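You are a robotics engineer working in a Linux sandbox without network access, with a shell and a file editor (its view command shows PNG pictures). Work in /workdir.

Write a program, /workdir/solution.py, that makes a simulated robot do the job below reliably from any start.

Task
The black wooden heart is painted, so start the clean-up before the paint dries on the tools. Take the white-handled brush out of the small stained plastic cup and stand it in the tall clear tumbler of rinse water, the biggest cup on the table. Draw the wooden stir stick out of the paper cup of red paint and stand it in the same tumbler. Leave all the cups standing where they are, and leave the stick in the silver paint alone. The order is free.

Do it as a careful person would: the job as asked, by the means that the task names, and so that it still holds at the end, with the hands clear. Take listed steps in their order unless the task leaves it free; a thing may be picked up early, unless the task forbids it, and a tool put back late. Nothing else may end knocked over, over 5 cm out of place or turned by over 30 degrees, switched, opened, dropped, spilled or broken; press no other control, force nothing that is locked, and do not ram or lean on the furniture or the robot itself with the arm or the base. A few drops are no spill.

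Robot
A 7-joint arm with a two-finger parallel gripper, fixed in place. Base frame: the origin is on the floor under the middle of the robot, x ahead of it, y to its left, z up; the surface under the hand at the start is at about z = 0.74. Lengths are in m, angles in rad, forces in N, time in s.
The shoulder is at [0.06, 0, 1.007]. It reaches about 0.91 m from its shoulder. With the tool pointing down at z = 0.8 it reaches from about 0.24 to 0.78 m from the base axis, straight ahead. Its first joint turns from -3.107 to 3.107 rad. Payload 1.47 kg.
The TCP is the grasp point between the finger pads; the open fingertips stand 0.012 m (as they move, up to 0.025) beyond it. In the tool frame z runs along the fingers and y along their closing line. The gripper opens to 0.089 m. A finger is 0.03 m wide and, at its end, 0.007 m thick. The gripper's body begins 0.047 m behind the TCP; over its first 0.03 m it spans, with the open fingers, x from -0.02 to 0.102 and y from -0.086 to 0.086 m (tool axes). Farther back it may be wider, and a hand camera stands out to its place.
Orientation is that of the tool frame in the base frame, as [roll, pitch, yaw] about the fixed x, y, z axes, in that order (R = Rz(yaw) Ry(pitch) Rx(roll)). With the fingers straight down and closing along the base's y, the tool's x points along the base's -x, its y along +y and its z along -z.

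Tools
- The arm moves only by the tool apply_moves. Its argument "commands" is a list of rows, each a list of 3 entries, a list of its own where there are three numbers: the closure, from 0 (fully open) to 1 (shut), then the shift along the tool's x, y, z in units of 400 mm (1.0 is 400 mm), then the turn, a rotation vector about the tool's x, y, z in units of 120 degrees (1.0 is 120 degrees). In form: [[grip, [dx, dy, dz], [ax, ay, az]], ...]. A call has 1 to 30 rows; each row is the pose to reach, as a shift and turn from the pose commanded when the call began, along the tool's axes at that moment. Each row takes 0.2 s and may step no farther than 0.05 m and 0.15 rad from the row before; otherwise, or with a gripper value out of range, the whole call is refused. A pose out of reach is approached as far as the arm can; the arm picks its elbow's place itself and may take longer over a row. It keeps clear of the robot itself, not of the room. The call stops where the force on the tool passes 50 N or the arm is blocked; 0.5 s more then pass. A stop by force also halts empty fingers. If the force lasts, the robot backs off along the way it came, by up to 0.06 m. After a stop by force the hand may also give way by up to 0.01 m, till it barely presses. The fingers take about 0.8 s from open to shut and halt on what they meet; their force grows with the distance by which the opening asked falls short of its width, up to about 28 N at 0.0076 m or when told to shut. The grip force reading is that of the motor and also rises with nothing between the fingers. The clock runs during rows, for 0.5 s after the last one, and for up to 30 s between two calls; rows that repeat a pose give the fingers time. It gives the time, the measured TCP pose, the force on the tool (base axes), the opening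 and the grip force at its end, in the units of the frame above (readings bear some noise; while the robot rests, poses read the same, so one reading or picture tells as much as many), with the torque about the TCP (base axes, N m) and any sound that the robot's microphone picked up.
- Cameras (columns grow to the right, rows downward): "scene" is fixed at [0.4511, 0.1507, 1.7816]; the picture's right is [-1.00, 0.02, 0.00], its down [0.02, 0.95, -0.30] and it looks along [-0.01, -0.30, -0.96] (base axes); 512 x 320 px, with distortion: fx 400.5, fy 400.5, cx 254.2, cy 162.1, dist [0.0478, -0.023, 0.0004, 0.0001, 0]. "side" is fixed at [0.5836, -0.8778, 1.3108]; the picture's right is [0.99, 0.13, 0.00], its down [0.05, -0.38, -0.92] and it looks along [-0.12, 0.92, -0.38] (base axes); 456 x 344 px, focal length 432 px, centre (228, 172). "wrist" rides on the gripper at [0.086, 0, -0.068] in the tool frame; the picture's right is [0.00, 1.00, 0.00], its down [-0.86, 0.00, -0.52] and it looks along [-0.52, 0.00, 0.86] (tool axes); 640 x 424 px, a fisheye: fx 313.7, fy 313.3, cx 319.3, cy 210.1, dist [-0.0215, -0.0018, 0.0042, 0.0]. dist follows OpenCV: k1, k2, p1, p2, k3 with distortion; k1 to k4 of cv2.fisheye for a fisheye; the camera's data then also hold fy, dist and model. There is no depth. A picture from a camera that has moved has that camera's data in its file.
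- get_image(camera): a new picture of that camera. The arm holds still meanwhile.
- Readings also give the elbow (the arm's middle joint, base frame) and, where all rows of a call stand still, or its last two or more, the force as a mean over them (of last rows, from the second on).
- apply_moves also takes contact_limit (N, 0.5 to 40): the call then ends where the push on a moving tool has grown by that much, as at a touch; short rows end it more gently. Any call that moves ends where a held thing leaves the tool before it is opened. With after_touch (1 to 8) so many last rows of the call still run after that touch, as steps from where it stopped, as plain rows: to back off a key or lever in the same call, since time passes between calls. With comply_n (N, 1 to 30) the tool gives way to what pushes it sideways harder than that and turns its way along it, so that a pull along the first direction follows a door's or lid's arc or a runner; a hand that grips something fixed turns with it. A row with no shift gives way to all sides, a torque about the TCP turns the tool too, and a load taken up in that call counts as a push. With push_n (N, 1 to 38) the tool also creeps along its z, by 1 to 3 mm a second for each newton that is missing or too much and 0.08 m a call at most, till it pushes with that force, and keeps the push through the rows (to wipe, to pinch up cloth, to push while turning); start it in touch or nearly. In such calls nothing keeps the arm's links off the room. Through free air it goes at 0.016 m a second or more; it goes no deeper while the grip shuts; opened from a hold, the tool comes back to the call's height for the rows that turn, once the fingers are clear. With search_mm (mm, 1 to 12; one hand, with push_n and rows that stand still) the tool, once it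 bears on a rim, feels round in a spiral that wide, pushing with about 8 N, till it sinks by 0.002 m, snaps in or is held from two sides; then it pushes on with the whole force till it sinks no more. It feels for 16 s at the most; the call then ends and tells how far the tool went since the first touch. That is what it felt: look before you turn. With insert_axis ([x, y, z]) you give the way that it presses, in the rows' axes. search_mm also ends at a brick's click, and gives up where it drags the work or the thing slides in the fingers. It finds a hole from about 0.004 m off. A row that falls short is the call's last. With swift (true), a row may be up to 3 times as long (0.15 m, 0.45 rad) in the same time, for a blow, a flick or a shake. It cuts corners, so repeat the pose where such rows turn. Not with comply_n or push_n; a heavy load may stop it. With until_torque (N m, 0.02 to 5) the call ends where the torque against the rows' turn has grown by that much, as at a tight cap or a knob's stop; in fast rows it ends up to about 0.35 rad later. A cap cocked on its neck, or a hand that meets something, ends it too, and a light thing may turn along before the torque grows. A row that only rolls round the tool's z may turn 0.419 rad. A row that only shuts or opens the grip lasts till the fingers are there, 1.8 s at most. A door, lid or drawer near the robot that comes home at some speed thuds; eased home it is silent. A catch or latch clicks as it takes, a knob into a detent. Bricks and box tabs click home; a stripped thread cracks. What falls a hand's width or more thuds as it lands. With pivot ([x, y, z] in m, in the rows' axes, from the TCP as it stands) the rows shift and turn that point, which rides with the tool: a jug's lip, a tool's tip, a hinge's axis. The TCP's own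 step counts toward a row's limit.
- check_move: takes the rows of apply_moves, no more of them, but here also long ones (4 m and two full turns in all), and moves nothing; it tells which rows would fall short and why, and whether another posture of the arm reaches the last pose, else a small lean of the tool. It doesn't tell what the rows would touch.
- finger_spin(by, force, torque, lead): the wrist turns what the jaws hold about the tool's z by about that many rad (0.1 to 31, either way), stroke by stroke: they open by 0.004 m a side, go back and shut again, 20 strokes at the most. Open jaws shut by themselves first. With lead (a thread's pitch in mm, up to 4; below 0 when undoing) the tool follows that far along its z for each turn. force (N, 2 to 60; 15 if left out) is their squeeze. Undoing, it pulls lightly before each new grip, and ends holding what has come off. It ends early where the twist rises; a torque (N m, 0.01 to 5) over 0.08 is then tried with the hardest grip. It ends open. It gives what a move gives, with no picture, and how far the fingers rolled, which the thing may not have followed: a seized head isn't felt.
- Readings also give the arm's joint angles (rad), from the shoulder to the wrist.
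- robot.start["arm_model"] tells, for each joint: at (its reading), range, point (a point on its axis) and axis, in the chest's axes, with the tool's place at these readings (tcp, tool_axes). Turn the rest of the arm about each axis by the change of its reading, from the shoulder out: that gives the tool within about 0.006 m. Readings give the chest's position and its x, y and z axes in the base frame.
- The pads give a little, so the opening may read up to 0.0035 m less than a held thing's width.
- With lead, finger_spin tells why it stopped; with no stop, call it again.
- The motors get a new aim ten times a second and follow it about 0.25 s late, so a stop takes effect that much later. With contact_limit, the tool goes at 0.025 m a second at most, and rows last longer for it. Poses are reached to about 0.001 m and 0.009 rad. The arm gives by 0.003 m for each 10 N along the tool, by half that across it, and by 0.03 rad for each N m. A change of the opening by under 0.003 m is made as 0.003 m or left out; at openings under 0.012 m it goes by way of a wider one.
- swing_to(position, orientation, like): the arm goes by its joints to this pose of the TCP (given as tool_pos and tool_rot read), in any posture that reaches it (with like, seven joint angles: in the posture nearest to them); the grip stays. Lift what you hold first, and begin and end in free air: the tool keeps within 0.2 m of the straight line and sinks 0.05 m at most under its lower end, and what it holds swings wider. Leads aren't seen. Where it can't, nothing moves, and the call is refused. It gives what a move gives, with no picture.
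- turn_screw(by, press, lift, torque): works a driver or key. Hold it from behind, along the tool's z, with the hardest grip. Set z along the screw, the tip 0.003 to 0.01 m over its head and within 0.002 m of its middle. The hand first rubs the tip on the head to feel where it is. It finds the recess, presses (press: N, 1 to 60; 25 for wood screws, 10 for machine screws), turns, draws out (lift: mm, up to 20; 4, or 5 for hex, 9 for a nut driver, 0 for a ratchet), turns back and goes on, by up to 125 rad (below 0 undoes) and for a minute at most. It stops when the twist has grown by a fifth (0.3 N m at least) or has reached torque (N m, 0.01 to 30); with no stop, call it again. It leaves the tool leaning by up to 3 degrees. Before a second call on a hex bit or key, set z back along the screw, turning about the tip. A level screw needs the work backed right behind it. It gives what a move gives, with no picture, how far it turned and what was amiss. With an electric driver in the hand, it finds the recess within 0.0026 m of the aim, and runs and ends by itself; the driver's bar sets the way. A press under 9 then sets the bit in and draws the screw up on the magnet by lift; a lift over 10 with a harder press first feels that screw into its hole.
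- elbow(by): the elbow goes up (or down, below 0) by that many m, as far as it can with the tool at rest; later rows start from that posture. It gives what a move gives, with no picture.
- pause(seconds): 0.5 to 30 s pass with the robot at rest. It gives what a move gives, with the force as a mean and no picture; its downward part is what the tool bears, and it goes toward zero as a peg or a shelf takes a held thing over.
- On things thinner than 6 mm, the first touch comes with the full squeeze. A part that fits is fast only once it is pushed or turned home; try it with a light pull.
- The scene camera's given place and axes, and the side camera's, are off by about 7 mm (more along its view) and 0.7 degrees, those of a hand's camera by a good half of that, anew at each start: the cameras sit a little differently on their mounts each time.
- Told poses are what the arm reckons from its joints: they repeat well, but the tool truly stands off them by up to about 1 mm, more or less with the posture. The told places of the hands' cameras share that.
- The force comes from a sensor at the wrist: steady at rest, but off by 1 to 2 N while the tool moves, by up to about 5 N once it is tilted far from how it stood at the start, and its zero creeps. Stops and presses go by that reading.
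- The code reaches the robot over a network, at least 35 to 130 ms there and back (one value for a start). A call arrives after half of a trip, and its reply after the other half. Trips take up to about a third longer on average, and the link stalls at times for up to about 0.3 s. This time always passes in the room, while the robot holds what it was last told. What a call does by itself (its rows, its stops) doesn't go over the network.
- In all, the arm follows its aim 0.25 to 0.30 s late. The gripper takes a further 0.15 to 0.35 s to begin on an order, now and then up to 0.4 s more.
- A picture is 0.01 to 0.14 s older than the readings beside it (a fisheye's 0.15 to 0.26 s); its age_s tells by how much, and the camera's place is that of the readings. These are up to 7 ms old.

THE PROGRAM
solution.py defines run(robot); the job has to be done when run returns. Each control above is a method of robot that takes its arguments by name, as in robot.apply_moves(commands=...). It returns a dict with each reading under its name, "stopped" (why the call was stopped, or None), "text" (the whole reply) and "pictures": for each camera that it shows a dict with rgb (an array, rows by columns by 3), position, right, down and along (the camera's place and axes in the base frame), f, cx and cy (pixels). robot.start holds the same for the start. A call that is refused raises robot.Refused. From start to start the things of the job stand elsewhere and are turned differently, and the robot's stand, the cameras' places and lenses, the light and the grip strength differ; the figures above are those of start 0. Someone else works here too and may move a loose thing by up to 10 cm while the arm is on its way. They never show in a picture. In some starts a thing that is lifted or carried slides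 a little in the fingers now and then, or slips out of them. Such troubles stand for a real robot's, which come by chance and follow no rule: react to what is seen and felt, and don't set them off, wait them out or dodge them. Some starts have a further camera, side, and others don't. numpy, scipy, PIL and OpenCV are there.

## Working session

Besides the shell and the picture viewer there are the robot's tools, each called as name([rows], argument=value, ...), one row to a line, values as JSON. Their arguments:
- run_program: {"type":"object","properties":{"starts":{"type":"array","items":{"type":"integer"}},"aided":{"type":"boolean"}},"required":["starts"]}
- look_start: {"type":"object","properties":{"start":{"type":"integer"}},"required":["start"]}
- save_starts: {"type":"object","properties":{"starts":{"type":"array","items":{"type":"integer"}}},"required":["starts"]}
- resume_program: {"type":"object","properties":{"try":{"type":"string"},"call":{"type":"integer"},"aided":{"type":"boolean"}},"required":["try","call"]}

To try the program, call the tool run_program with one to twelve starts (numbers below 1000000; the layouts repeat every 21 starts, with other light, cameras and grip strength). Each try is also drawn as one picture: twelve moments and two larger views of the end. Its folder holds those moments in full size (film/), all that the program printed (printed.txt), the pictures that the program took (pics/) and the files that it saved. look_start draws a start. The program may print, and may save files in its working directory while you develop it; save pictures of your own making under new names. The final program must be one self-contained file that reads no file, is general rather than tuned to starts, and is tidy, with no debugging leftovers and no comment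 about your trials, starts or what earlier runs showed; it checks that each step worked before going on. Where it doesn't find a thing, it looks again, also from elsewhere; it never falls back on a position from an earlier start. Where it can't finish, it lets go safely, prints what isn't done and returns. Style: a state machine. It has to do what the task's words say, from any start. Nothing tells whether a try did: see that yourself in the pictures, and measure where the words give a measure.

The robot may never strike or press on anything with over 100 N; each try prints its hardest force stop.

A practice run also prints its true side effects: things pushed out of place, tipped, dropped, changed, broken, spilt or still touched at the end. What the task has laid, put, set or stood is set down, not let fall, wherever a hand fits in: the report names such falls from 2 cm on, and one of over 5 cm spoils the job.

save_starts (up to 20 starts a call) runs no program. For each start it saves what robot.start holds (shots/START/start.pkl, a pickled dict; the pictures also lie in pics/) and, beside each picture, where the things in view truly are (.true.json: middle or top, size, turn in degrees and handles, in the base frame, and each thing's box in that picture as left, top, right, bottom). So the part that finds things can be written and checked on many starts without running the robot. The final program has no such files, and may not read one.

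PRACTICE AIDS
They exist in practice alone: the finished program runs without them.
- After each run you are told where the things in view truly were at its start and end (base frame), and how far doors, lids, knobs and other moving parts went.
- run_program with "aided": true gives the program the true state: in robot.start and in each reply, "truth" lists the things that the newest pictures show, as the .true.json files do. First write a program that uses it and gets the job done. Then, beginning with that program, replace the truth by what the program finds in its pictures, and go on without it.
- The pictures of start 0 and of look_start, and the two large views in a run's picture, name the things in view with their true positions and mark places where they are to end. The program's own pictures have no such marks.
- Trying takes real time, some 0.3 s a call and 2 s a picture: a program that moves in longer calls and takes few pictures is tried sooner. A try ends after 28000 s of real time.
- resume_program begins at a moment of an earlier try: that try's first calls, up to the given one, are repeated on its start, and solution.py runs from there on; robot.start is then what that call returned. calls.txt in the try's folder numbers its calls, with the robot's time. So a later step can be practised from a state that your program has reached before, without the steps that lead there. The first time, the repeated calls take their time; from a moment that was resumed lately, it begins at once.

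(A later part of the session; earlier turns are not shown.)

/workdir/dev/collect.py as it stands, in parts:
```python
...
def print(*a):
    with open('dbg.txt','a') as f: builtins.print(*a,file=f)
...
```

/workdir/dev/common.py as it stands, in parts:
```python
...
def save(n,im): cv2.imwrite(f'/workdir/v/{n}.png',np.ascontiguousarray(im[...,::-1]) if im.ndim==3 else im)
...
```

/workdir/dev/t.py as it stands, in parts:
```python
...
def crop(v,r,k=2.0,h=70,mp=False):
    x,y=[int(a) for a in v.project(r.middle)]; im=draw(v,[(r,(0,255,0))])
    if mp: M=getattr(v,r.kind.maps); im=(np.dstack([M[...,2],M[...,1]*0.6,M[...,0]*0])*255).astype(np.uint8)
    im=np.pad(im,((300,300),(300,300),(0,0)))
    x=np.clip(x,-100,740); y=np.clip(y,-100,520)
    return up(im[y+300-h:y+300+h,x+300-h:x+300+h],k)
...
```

run_program(starts=[173,174,175,176,177,178,179,180,181,182,183,184], aided=false)

```text
start 173: the program ran to its end; ended at 119 s after 72 calls; force stops 0; side effects: none; picture: runs/056_start173/film.png
truly, at the start (base frame, m): art brush middle [0.872, -0.067, 0.814], turned 179.0 degrees; rinse cup middle [0.383, -0.243, 0.795], turned 125.0 degrees; red stir stick middle [0.627, -0.154, 0.791], turned -20.0 degrees; tote lid middle [0.575, 0.445, 0.886], turned -90.0 degrees
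truly, at the end (base frame, m): art brush middle [0.378, -0.213, 0.822], turned -115.0 degrees; rinse cup middle [0.383, -0.243, 0.795], turned 125.0 degrees; red stir stick middle [0.381, -0.246, 0.791], turned -163.0 degrees; gold paint flip lid middle [0.582, -0.354, 0.836], turned to -0.0 degrees (shut 0.0, open 150.0); gold paint cap middle [0.582, -0.354, 0.824], turned -1.0 degrees; pearl paint flip lid middle [0.607, -0.298, 0.836], turned to -0.0 degrees (shut 0.0, open 150.0); pearl paint cap middle [0.607, -0.298, 0.824], turned -5.0 degrees; gold paint bottle middle [0.582, -0.354, 0.784], turned -1.0 degrees; pearl paint bottle middle [0.607, -0.298, 0.784], turned -5.0 degrees; red paint cup middle [0.634, -0.138, 0.768], turned -2.0 degrees
truly, parts that move: pearl paint flip lid turns from 0 (shut) to 150 (open) degrees: -0 at the start, -0 to -0 on the way, -0 at the end; gold paint flip lid turns from 0 (shut) to 150 (open) degrees: -0 at the start, -0 to -0 on the way, -0 at the end
The stir stick stands in the tumbler.
The brush stands in the tumbler.

start 174: the program ran to its end; ended at 123 s after 72 calls; force stops 0; side effects: none; picture: runs/056_start174/film.png
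truly, at the start (base frame, m): art brush middle [0.822, -0.017, 0.814], turned 179.0 degrees; rinse cup middle [0.366, -0.083, 0.795], turned -12.0 degrees; red stir stick middle [0.577, -0.104, 0.791], turned -20.0 degrees; gold paint flip lid middle [0.532, -0.304, 0.836], turned to -0.0 degrees (shut 0.0, open 150.0); gold paint cap middle [0.532, -0.304, 0.824], turned -1.0 degrees; pearl paint flip lid middle [0.557, -0.248, 0.836], turned to -0.0 degrees (shut 0.0, open 150.0); pearl paint cap middle [0.557, -0.248, 0.824], turned -5.0 degrees; gold paint bottle middle [0.532, -0.304, 0.784], turned -1.0 degrees; pearl paint bottle middle [0.557, -0.248, 0.784], turned -5.0 degrees; portion cup middle [0.694, -0.321, 0.766], turned 161.0 degrees; red paint cup middle [0.585, -0.089, 0.768], turned -6.0 degrees; portion cup middle [0.691, -0.449, 0.766], turned 157.0 degrees; gold paint cup middle [0.647, -0.108, 0.768], turned -10.0 degrees; painted heart middle [0.747, -0.407, 0.795], turned -90.0 degrees
truly, at the end (base frame, m): art brush middle [0.379, -0.079, 0.813], turned -50.0 degrees; rinse cup middle [0.366, -0.083, 0.795], turned -12.0 degrees; red stir stick middle [0.367, -0.087, 0.79], turned -29.0 degrees; pearl paint flip lid middle [0.557, -0.248, 0.836], turned to -0.0 degrees (shut 0.0, open 150.0); pearl paint cap middle [0.557, -0.248, 0.824], turned -5.0 degrees; gold paint flip lid middle [0.532, -0.304, 0.836], turned to -0.0 degrees (shut 0.0, open 150.0); gold paint cap middle [0.532, -0.304, 0.824], turned -1.0 degrees; pearl paint bottle middle [0.557, -0.248, 0.784], turned -5.0 degrees; red paint cup middle [0.586, -0.089, 0.768], turned -6.0 degrees; gold paint bottle middle [0.532, -0.304, 0.784], turned -1.0 degrees;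 red paint tube middle [0.623, 0.01, 0.83], turned 173.0 degrees; gold paint cup middle [0.647, -0.108, 0.768], turned -10.0 degrees; tube cap middle [0.623, 0.01, 0.751], turned 173.0 degrees; texture paste tube middle [0.68, 0.039, 0.837], turned 169.0 degrees
truly, parts that move: gold paint flip lid turns from 0 (shut) to 150 (open) degrees: -0 at the start, -0 to -0 on the way, -0 at the end; pearl paint flip lid turns from 0 (shut) to 150 (open) degrees: -0 at the start, -0 to -0 on the way, -0 at the end
The stir stick stands in the tumbler.
The brush stands in the tumbler.

start 175: the program ran to its end; ended at 121 s after 72 calls; force stops 0; side effects: none; picture: runs/056_start175/film.png
truly, at the start (base frame, m): art brush middle [0.822, -0.067, 0.814], turned 179.0 degrees; rinse cup middle [0.374, -0.069, 0.795], turned 3.0 degrees; red stir stick middle [0.577, -0.154, 0.791], turned -20.0 degrees; tote lid middle [0.525, 0.445, 0.886], turned -90.0 degrees; storage tote middle [0.525, 0.445, 0.737], turned -90.0 degrees
truly, at the end (base frame, m): art brush middle [0.384, -0.043, 0.821], turned -144.0 degrees; rinse cup middle [0.374, -0.069, 0.795], turned 3.0 degrees; red stir stick middle [0.372, -0.072, 0.79], turned -62.0 degrees; red paint tube middle [0.623, -0.04, 0.83], turned 173.0 degrees; red paint cup middle [0.586, -0.139, 0.768], turned -7.0 degrees; pearl paint flip lid middle [0.557, -0.298, 0.836], turned to -0.0 degrees (shut 0.0, open 150.0); pearl paint cap middle [0.557, -0.298, 0.824], turned -5.0 degrees; gold paint flip lid middle [0.532, -0.354, 0.836], turned to -0.0 degrees (shut 0.0, open 150.0); tube cap middle [0.623, -0.04, 0.751], turned 173.0 degrees; texture paste tube middle [0.68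, -0.011, 0.837], turned 169.0 degrees; gold paint cap middle [0.532, -0.354, 0.824], turned -1.0 degrees; pearl paint bottle middle [0.557, -0.298, 0.784], turned -5.0 degrees; gold paint cup middle [0.647, -0.158, 0.768], turned -10.0 degrees
truly, parts that move: pearl paint flip lid turns from 0 (shut) to 150 (open) degrees: -0 at the start, -0 to -0 on the way, -0 at the end; gold paint flip lid turns from 0 (shut) to 150 (open) degrees: -0 at the start, -0 to -0 on the way, -0 at the end
The stir stick stands in the tumbler.
The brush stands in the tumbler.

start 176: the program ran to its end; ended at 127 s after 76 calls; force stops 0; side effects: none; picture: runs/056_start176/film.png
truly, at the start (base frame, m): art brush middle [0.872, -0.017, 0.814], turned 179.0 degrees; rinse cup middle [0.399, -0.092, 0.795], turned -33.0 degrees; red stir stick middle [0.627, -0.104, 0.791], turned -20.0 degrees; gold paint flip lid middle [0.582, -0.304, 0.836], turned to -0.0 degrees (shut 0.0, open 150.0); gold paint cap middle [0.582, -0.304, 0.824], turned -1.0 degrees; pearl paint flip lid middle [0.607, -0.248, 0.836], turned to -0.0 degrees (shut 0.0, open 150.0); pearl paint cap middle [0.607, -0.248, 0.824], turned -5.0 degrees; gold paint bottle middle [0.582, -0.304, 0.784], turned -1.0 degrees
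truly, at the end (base frame, m): art brush middle [0.4, -0.121, 0.822], turned -118.0 degrees; rinse cup middle [0.399, -0.092, 0.795], turned -33.0 degrees; red stir stick middle [0.394, -0.091, 0.79], turned -41.0 degrees; red paint tube middle [0.673, 0.01, 0.83], turned 173.0 degrees; pearl paint flip lid middle [0.607, -0.248, 0.836], turned to -0.0 degrees (shut 0.0, open 150.0); red paint cup middle [0.635, -0.089, 0.768], turned -6.0 degrees; pearl paint cap middle [0.607, -0.248, 0.824], turned -5.0 degrees; gold paint flip lid middle [0.582, -0.304, 0.836], turned to -0.0 degrees (shut 0.0, open 150.0); gold paint cap middle [0.582, -0.304, 0.824], turned -1.0 degrees; pearl paint bottle middle [0.607, -0.248, 0.784], turned -5.0 degrees; tube cap middle [0.673, 0.01, 0.751], turned 173.0 degrees; texture paste tube middle [0.73, 0.039, 0.837], turned 169.0 degrees; gold paint cup middle [0.697, -0.108, 0.768], turned -10.0 degrees; gold paint bottle middle [0.582, -0.304, 0.784], turned -1.0 degrees
truly, parts that move: gold paint flip lid turns from 0 (shut) to 150 (open) degrees: -0 at the start, -0 to -0 on the way, -0 at the end; pearl paint flip lid turns from 0 (shut) to 150 (open) degrees: -0 at the start, -0 to -0 on the way, -0 at the end
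The stir stick stands in the tumbler.
The brush stands in the tumbler.

start 177: the program ran to its end; ended at 126 s after 80 calls; force stops 0; side effects: none; picture: runs/056_start177/film.png
truly, at the start (base frame, m): art brush middle [0.822, -0.017, 0.814], turned 179.0 degrees; rinse cup middle [0.266, -0.061, 0.795], turned 17.0 degrees; red stir stick middle [0.577, -0.104, 0.791], turned -20.0 degrees; red paint tube middle [0.623, 0.01, 0.83], turned 173.0 degrees; texture paste tube middle [0.68, 0.039, 0.837], turned 169.0 degrees
truly, at the end (base frame, m): art brush middle [0.269, -0.079, 0.814], turned -43.0 degrees; rinse cup middle [0.266, -0.061, 0.795], turned 17.0 degrees; red stir stick middle [0.261, -0.063, 0.79], turned -13.0 degrees; pearl paint flip lid middle [0.557, -0.248, 0.836], turned to -0.0 degrees (shut 0.0, open 150.0); red paint tube middle [0.623, 0.01, 0.83], turned 173.0 degrees; pearl paint cap middle [0.557, -0.248, 0.824], turned -5.0 degrees; red paint cup middle [0.586, -0.089, 0.768], turned -7.0 degrees
truly, parts that move: pearl paint flip lid turns from 0 (shut) to 150 (open) degrees: -0 at the start, -0 to -0 on the way, -0 at the end; gold paint flip lid turns from 0 (shut) to 150 (open) degrees: -0 at the start, -0 to -0 on the way, -0 at the end
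The stir stick stands in the tumbler.
The brush stands in the tumbler.

start 178: the program ran to its end; ended at 117 s after 72 calls; force stops 0; side effects: none; picture: runs/056_start178/film.png
truly, at the start (base frame, m): art brush middle [0.872, -0.067, 0.814], turned 179.0 degrees; rinse cup middle [0.48, -0.072, 0.795], turned -118.0 degrees; red stir stick middle [0.627, -0.154, 0.791], turned -20.0 degrees; gold paint flip lid middle [0.582, -0.354, 0.836], turned to -0.0 degrees (shut 0.0, open 150.0); pearl paint flip lid middle [0.607, -0.298, 0.836], turned to -0.0 degrees (shut 0.0, open 150.0); gold paint cap middle [0.582, -0.354, 0.824], turned -1.0 degrees; pearl paint cap middle [0.607, -0.298, 0.824], turned -5.0 degrees; gold paint bottle middle [0.582, -0.354, 0.784], turned -1.0 degrees; pearl paint bottle middle [0.607, -0.298, 0.784], turned -5.0 degrees; red paint cup middle [0.635, -0.139, 0.768], turned -6.0 degrees; red paint tube middle [0.673, -0.04, 0.83], turned 173.0 degrees; gold paint cup middle [0.697, -0.158, 0.768], turned -10.0 degrees
truly, at the end (base frame, m): art brush middle [0.508, -0.073, 0.822], turned 158.0 degrees; rinse cup middle [0.48, -0.072, 0.795], turned -118.0 degrees; red stir stick middle [0.477, -0.073, 0.791], turned 36.0 degrees; red paint tube middle [0.673, -0.04, 0.83], turned 173.0 degrees; red paint cup middle [0.635, -0.139, 0.768], turned -6.0 degrees; pearl paint flip lid middle [0.607, -0.298, 0.836], turned to -0.0 degrees (shut 0.0, open 150.0); pearl paint cap middle [0.607, -0.298, 0.824], turned -5.0 degrees; gold paint flip lid middle [0.582, -0.354, 0.836], turned to -0.0 degrees (shut 0.0, open 150.0); gold paint cap middle [0.582, -0.354, 0.824], turned -1.0 degrees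; tube cap middle [0.673, -0.04, 0.751], turned 173.0 degrees; texture paste tube middle [0.73, -0.011, 0.837], turned 169.0 degrees; pearl paint bottle middle [0.607, -0.298, 0.784], turned -5.0 degrees; gold paint cup middle [0.697, -0.158, 0.768], turned -10.0 degrees; gold paint bottle middle [0.582, -0.354, 0.784], turned -1.0 degrees; tube cap middle [0.73, -0.011, 0.754], turned 169.0 degrees
truly, parts that move: gold paint flip lid turns from 0 (shut) to 150 (open) degrees: -0 at the start, -0 to -0 on the way, -0 at the end; pearl paint flip lid turns from 0 (shut) to 150 (open) degrees: -0 at the start, -0 to -0 on the way, -0 at the end
The stir stick stands in the tumbler.
The brush stands in the tumbler.

start 179: the program ran to its end; ended at 118 s after 72 calls; force stops 0; side effects: none; picture: runs/056_start179/film.png
truly, at the start (base frame, m): art brush middle [0.822, -0.017, 0.814], turned 179.0 degrees; rinse cup middle [0.285, -0.042, 0.795], turned 9.0 degrees; red stir stick middle [0.577, -0.104, 0.791], turned -20.0 degrees; gold paint flip lid middle [0.532, -0.304, 0.836], turned to -0.0 degrees (shut 0.0, open 150.0); gold paint cap middle [0.532, -0.304, 0.824], turned -1.0 degrees; pearl paint flip lid middle [0.557, -0.248, 0.836], turned to -0.0 degrees (shut 0.0, open 150.0); pearl paint cap middle [0.557, -0.248, 0.824], turned -5.0 degrees; gold paint bottle middle [0.532, -0.304, 0.784], turned -1.0 degrees
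truly, at the end (base frame, m): art brush middle [0.27, -0.019, 0.822], turned -84.0 degrees; rinse cup middle [0.285, -0.042, 0.795], turned 9.0 degrees; red stir stick middle [0.283, -0.045, 0.79], turned -12.0 degrees; pearl paint flip lid middle [0.557, -0.248, 0.836], turned to -0.0 degrees (shut 0.0, open 150.0); pearl paint cap middle [0.557, -0.248, 0.824], turned -5.0 degrees; gold paint flip lid middle [0.532, -0.304, 0.836], turned to -0.0 degrees (shut 0.0, open 150.0); gold paint cap middle [0.532, -0.304, 0.824], turned -1.0 degrees; red paint cup middle [0.585, -0.089, 0.768], turned -6.0 degrees; pearl paint bottle middle [0.557, -0.248, 0.784], turned -5.0 degrees; red paint tube middle [0.623, 0.01, 0.83], turned 173.0 degrees; gold paint bottle middle [0.532, -0.304, 0.784], turned -1.0 degrees
truly, parts that move: gold paint flip lid turns from 0 (shut) to 150 (open) degrees: -0 at the start, -0 to -0 on the way, -0 at the end; pearl paint flip lid turns from 0 (shut) to 150 (open) degrees: -0 at the start, -0 to -0 on the way, -0 at the end
The stir stick stands in the tumbler.
The brush stands in the tumbler.

start 180: the program ran to its end; ended at 120 s after 72 calls; force stops 0; side effects: none; picture: runs/056_start180/film.png
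truly, at the start (base frame, m): art brush middle [0.822, -0.017, 0.814], turned 179.0 degrees; rinse cup middle [0.354, -0.1, 0.795], turned 53.0 degrees; red stir stick middle [0.577, -0.104, 0.791], turned -20.0 degrees; red paint tube middle [0.623, 0.01, 0.83], turned 173.0 degrees; texture paste tube middle [0.68, 0.039, 0.837], turned 169.0 degrees; red paint cup middle [0.585, -0.089, 0.768], turned -6.0 degrees; pearl paint flip lid middle [0.557, -0.248, 0.836], turned to -0.0 degrees (shut 0.0, open 150.0)
truly, at the end (base frame, m): art brush middle [0.34, -0.121, 0.82], turned -111.0 degrees; rinse cup middle [0.354, -0.1, 0.795], turned 53.0 degrees; red stir stick middle [0.352, -0.102, 0.79], turned -65.0 degrees; pearl paint flip lid middle [0.557, -0.248, 0.836], turned to -0.0 degrees (shut 0.0, open 150.0); pearl paint cap middle [0.557, -0.248, 0.824], turned -5.0 degrees; red paint tube middle [0.623, 0.01, 0.83], turned 173.0 degrees; red paint cup middle [0.586, -0.089, 0.768], turned -7.0 degrees; gold paint flip lid middle [0.532, -0.304, 0.836], turned to -0.0 degrees (shut 0.0, open 150.0); gold paint cap middle [0.532, -0.304, 0.824], turned -1.0 degrees; pearl paint bottle middle [0.557, -0.248, 0.784], turned -5.0 degrees; texture paste tube middle [0.68, 0.039, 0.837], turned 169.0 degrees; gold paint bottle middle [0.532, -0.304, 0.784], turned -1.0 degrees; tube cap middle [0.623, 0.01, 0.751], turned 173.0 degrees; gold paint cup middle [0.647, -0.108, 0.768], turned -10.0 degrees; tube cap middle [0.68, 0.039, 0.754], turned 169.0 degrees; silver stir stick middle [0.732, -0.046, 0.791], turned 87.0 degrees
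truly, parts that move: pearl paint flip lid turns from 0 (shut) to 150 (open) degrees: -0 at the start, -0 to -0 on the way, -0 at the end; gold paint flip lid turns from 0 (shut) to 150 (open) degrees: -0 at the start, -0 to -0 on the way, -0 at the end
The stir stick stands in the tumbler.
The brush stands in the tumbler.

start 181: the program ran to its end; ended at 123 s after 79 calls; force stops 0; side effects: none; picture: runs/056_start181/film.png
truly, at the start (base frame, m): art brush middle [0.822, -0.017, 0.814], turned 179.0 degrees; rinse cup middle [0.287, -0.147, 0.795], turned -66.0 degrees; red stir stick middle [0.577, -0.104, 0.791], turned -20.0 degrees; tote lid middle [0.525, 0.495, 0.886], turned -90.0 degrees; red paint tube middle [0.623, 0.01, 0.83], turned 173.0 degrees; texture paste tube middle [0.68, 0.039, 0.837], turned 169.0 degrees
truly, at the end (base frame, m): art brush middle [0.307, -0.159, 0.819], turned -84.0 degrees; rinse cup middle [0.287, -0.147, 0.795], turned -66.0 degrees; red stir stick middle [0.274, -0.149, 0.796], turned -84.0 degrees; pearl paint flip lid middle [0.557, -0.248, 0.836], turned to -0.0 degrees (shut 0.0, open 150.0); gold paint flip lid middle [0.532, -0.304, 0.836], turned to -0.0 degrees (shut 0.0, open 150.0); pearl paint cap middle [0.557, -0.248, 0.824], turned -5.0 degrees; gold paint cap middle [0.532, -0.304, 0.824], turned -1.0 degrees; pearl paint bottle middle [0.557, -0.248, 0.784], turned -5.0 degrees; gold paint bottle middle [0.532, -0.304, 0.784], turned -1.0 degrees; red paint cup middle [0.585, -0.089, 0.768], turned -6.0 degrees; red paint tube middle [0.623, 0.01, 0.83], turned 173.0 degrees
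truly, parts that move: pearl paint flip lid turns from 0 (shut) to 150 (open) degrees: -0 at the start, -0 to -0 on the way, -0 at the end; gold paint flip lid turns from 0 (shut) to 150 (open) degrees: -0 at the start, -0 to -0 on the way, -0 at the end
The stir stick stands in the tumbler.
The brush stands in the tumbler.

start 182: the program ran to its end; ended at 125 s after 72 calls; force stops 0; side effects: none; picture: runs/056_start182/film.png
truly, at the start (base frame, m): art brush middle [0.872, -0.067, 0.814], turned 179.0 degrees; rinse cup middle [0.427, -0.066, 0.795], turned 24.0 degrees; red stir stick middle [0.627, -0.154, 0.791], turned -20.0 degrees; tote lid middle [0.575, 0.445, 0.886], turned -90.0 degrees
truly, at the end (base frame, m): art brush middle [0.44, -0.049, 0.818], turned 125.0 degrees; rinse cup middle [0.427, -0.066, 0.795], turned 24.0 degrees; red stir stick middle [0.423, -0.065, 0.79], turned -55.0 degrees; red paint tube middle [0.673, -0.04, 0.83], turned 173.0 degrees; red paint cup middle [0.635, -0.139, 0.768], turned -6.0 degrees; pearl paint flip lid middle [0.607, -0.298, 0.836], turned to -0.0 degrees (shut 0.0, open 150.0); pearl paint cap middle [0.607, -0.298, 0.824], turned -5.0 degrees; tube cap middle [0.673, -0.04, 0.751], turned 173.0 degrees; texture paste tube middle [0.73, -0.011, 0.837], turned 169.0 degrees; gold paint flip lid middle [0.582, -0.354, 0.836], turned to -0.0 degrees (shut 0.0, open 150.0); gold paint cap middle [0.582, -0.354, 0.824], turned -1.0 degrees; pearl paint bottle middle [0.607, -0.298, 0.784], turned -5.0 degrees; gold paint cup middle [0.697, -0.158, 0.768], turned -10.0 degrees
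truly, parts that move: pearl paint flip lid turns from 0 (shut) to 150 (open) degrees: -0 at the start, -0 to -0 on the way, -0 at the end; gold paint flip lid turns from 0 (shut) to 150 (open) degrees: -0 at the start, -0 to -0 on the way, -0 at the end
The stir stick stands in the tumbler.
The brush stands in the tumbler.

start 183: the program ran to its end; ended at 128 s after 72 calls; force stops 0; side effects: none; picture: runs/056_start183/film.png
truly, at the start (base frame, m): art brush middle [0.872, -0.067, 0.814], turned 179.0 degrees; rinse cup middle [0.424, -0.132, 0.795], turned 4.0 degrees; red stir stick middle [0.627, -0.154, 0.791], turned -20.0 degrees
truly, at the end (base frame, m): art brush middle [0.413, -0.141, 0.813], turned 180.0 degrees; rinse cup middle [0.424, -0.132, 0.795], turned 4.0 degrees; red stir stick middle [0.424, -0.135, 0.791], turned -113.0 degrees; pearl paint flip lid middle [0.607, -0.298, 0.836], turned to -0.0 degrees (shut 0.0, open 150.0); pearl paint cap middle [0.607, -0.298, 0.824], turned -5.0 degrees; gold paint flip lid middle [0.582, -0.354, 0.836], turned to -0.0 degrees (shut 0.0, open 150.0); gold paint cap middle [0.582, -0.354, 0.824], turned -1.0 degrees; pearl paint bottle middle [0.607, -0.298, 0.784], turned -5.0 degrees; red paint cup middle [0.635, -0.139, 0.768], turned -5.0 degrees; gold paint bottle middle [0.582, -0.354, 0.784], turned -1.0 degrees; red paint tube middle [0.673, -0.04, 0.83], turned 173.0 degrees; gold paint cup middle [0.697, -0.158, 0.768], turned -10.0 degrees; tube cap middle [0.673, -0.04, 0.751], turned 173.0 degrees; texture paste tube middle [0.73, -0.011, 0.837], turned 169.0 degrees
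truly, parts that move: pearl paint flip lid turns from 0 (shut) to 150 (open) degrees: -0 at the start, -0 to -0 on the way, -0 at the end; gold paint flip lid turns from 0 (shut) to 150 (open) degrees: -0 at the start, -0 to -0 on the way, -0 at the end
The stir stick stands in the tumbler.
The brush stands in the tumbler.

start 184: the program ran to its end; ended at 122 s after 75 calls; force stops 0; side effects: none; picture: runs/056_start184/film.png
truly, at the start (base frame, m): art brush middle [0.822, -0.117, 0.814], turned 179.0 degrees; rinse cup middle [0.321, -0.151, 0.795], turned -2.0 degrees; red stir stick middle [0.577, -0.204, 0.791], turned -20.0 degrees; tote lid middle [0.525, 0.395, 0.886], turned -90.0 degrees
truly, at the end (base frame, m): art brush middle [0.334, -0.126, 0.821], turned -145.0 degrees; rinse cup middle [0.321, -0.151, 0.795], turned -2.0 degrees; red stir stick middle [0.318, -0.152, 0.79], turned -99.0 degrees; pearl paint flip lid middle [0.557, -0.348, 0.836], turned to -0.0 degrees (shut 0.0, open 150.0); pearl paint cap middle [0.557, -0.348, 0.824], turned -5.0 degrees; red paint tube middle [0.623, -0.09, 0.83], turned 173.0 degrees; red paint cup middle [0.585, -0.189, 0.768], turned -6.0 degrees; gold paint flip lid middle [0.532, -0.404, 0.836], turned to -0.0 degrees (shut 0.0, open 150.0); gold paint cap middle [0.532, -0.404, 0.824], turned -1.0 degrees; pearl paint bottle middle [0.557, -0.348, 0.784], turned -5.0 degrees
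truly, parts that move: pearl paint flip lid turns from 0 (shut) to 150 (open) degrees: -0 at the start, -0 to -0 on the way, -0 at the end; gold paint flip lid turns from 0 (shut) to 150 (open) degrees: -0 at the start, -0 to -0 on the way, -0 at the end
The stir stick stands in the tumbler.
The brush stands in the tumbler.
```

```bash
cd /workdir; ls runs/056_start173 runs/056_start173/film; python3 - <<'EOF'
from PIL import Image
im=Image.open('runs/056_start173/film.png'); print(im.size)
EOF
```

```text
runs/056_start173:
calls.txt
film
film.png
pics
printed.txt
solution.py

runs/056_start173/film:
00_0s.png
01_20s.png
02_26s.png
03_38s.png
04_49s.png
05_55s.png
06_71s.png
07_80s.png
08_91s.png
09_102s.png
10_109s.png
11_119s.png
(1280, 1000)
```

View /workdir/runs/056_start181/film.png

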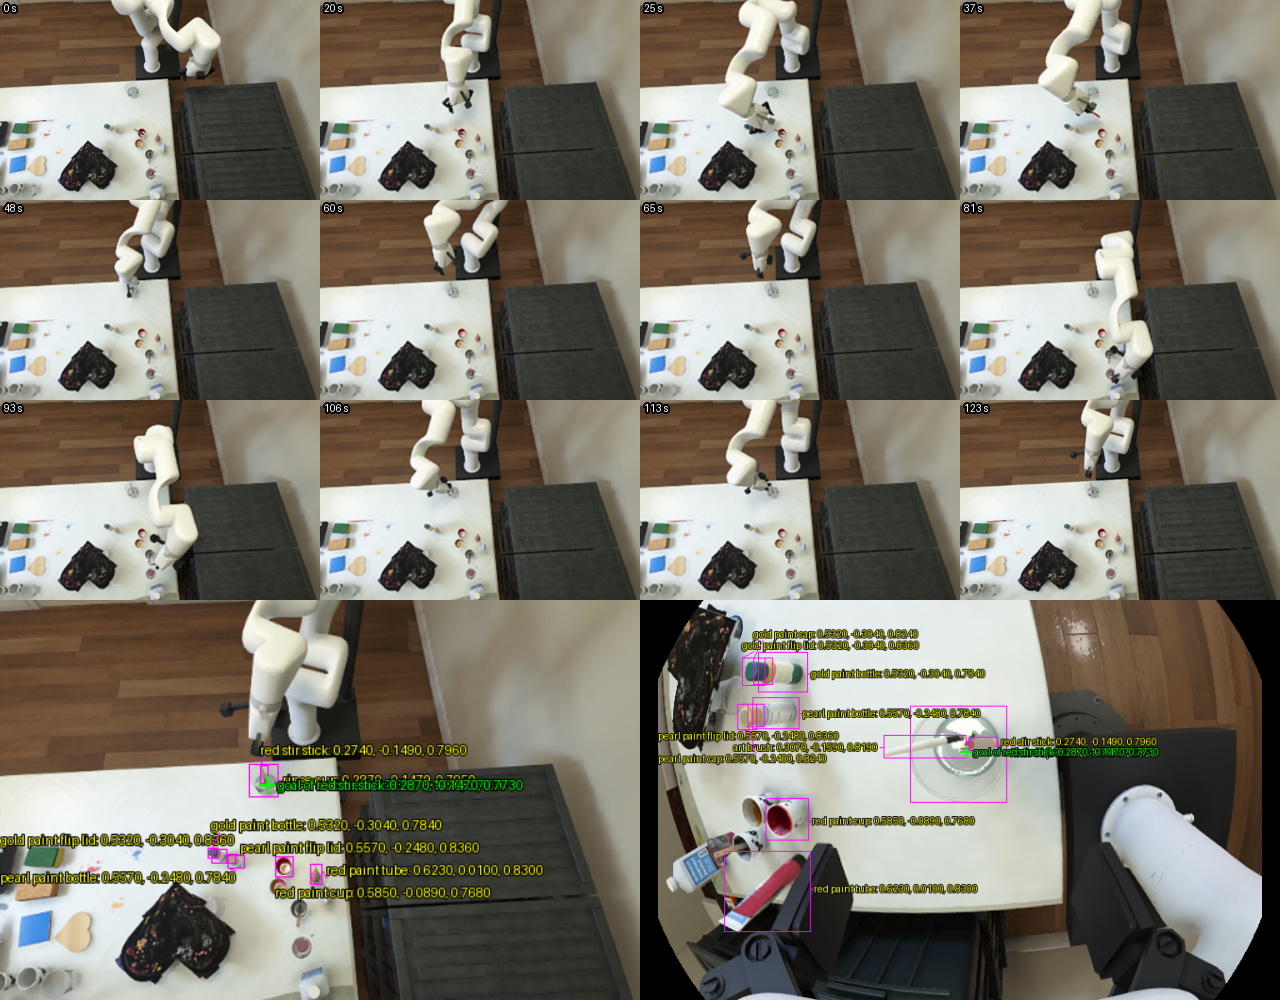

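```bash
cd /workdir && cat > dev/sheet_end.py <<'EOF'
import sys,glob
from PIL import Image,ImageDraw
runs=sorted(glob.glob('/workdir/runs/%s_start*'%sys.argv[1]))
S=Image.new('RGB',(4*340,((len(runs)+3)//4)*300))
for i,r in enumerate(runs):
    p=sorted(glob.glob(r+'/pics/*wrist.png'))[-1]
    im=Image.open(p).convert('RGB').crop((235,85,405,235)).resize((340,300),Image.LANCZOS)
    ImageDraw.Draw(im).text((4,4),r.split('/')[-1],fill=(255,0,0))
    S.paste(im,((i%4)*340,(i//4)*300))
S.save('/workdir/v/end_%s.png'%sys.argv[1])
EOF
python3 dev/sheet_end.py 056; ls v/end_056.png
```

```text
v/end_056.png
```

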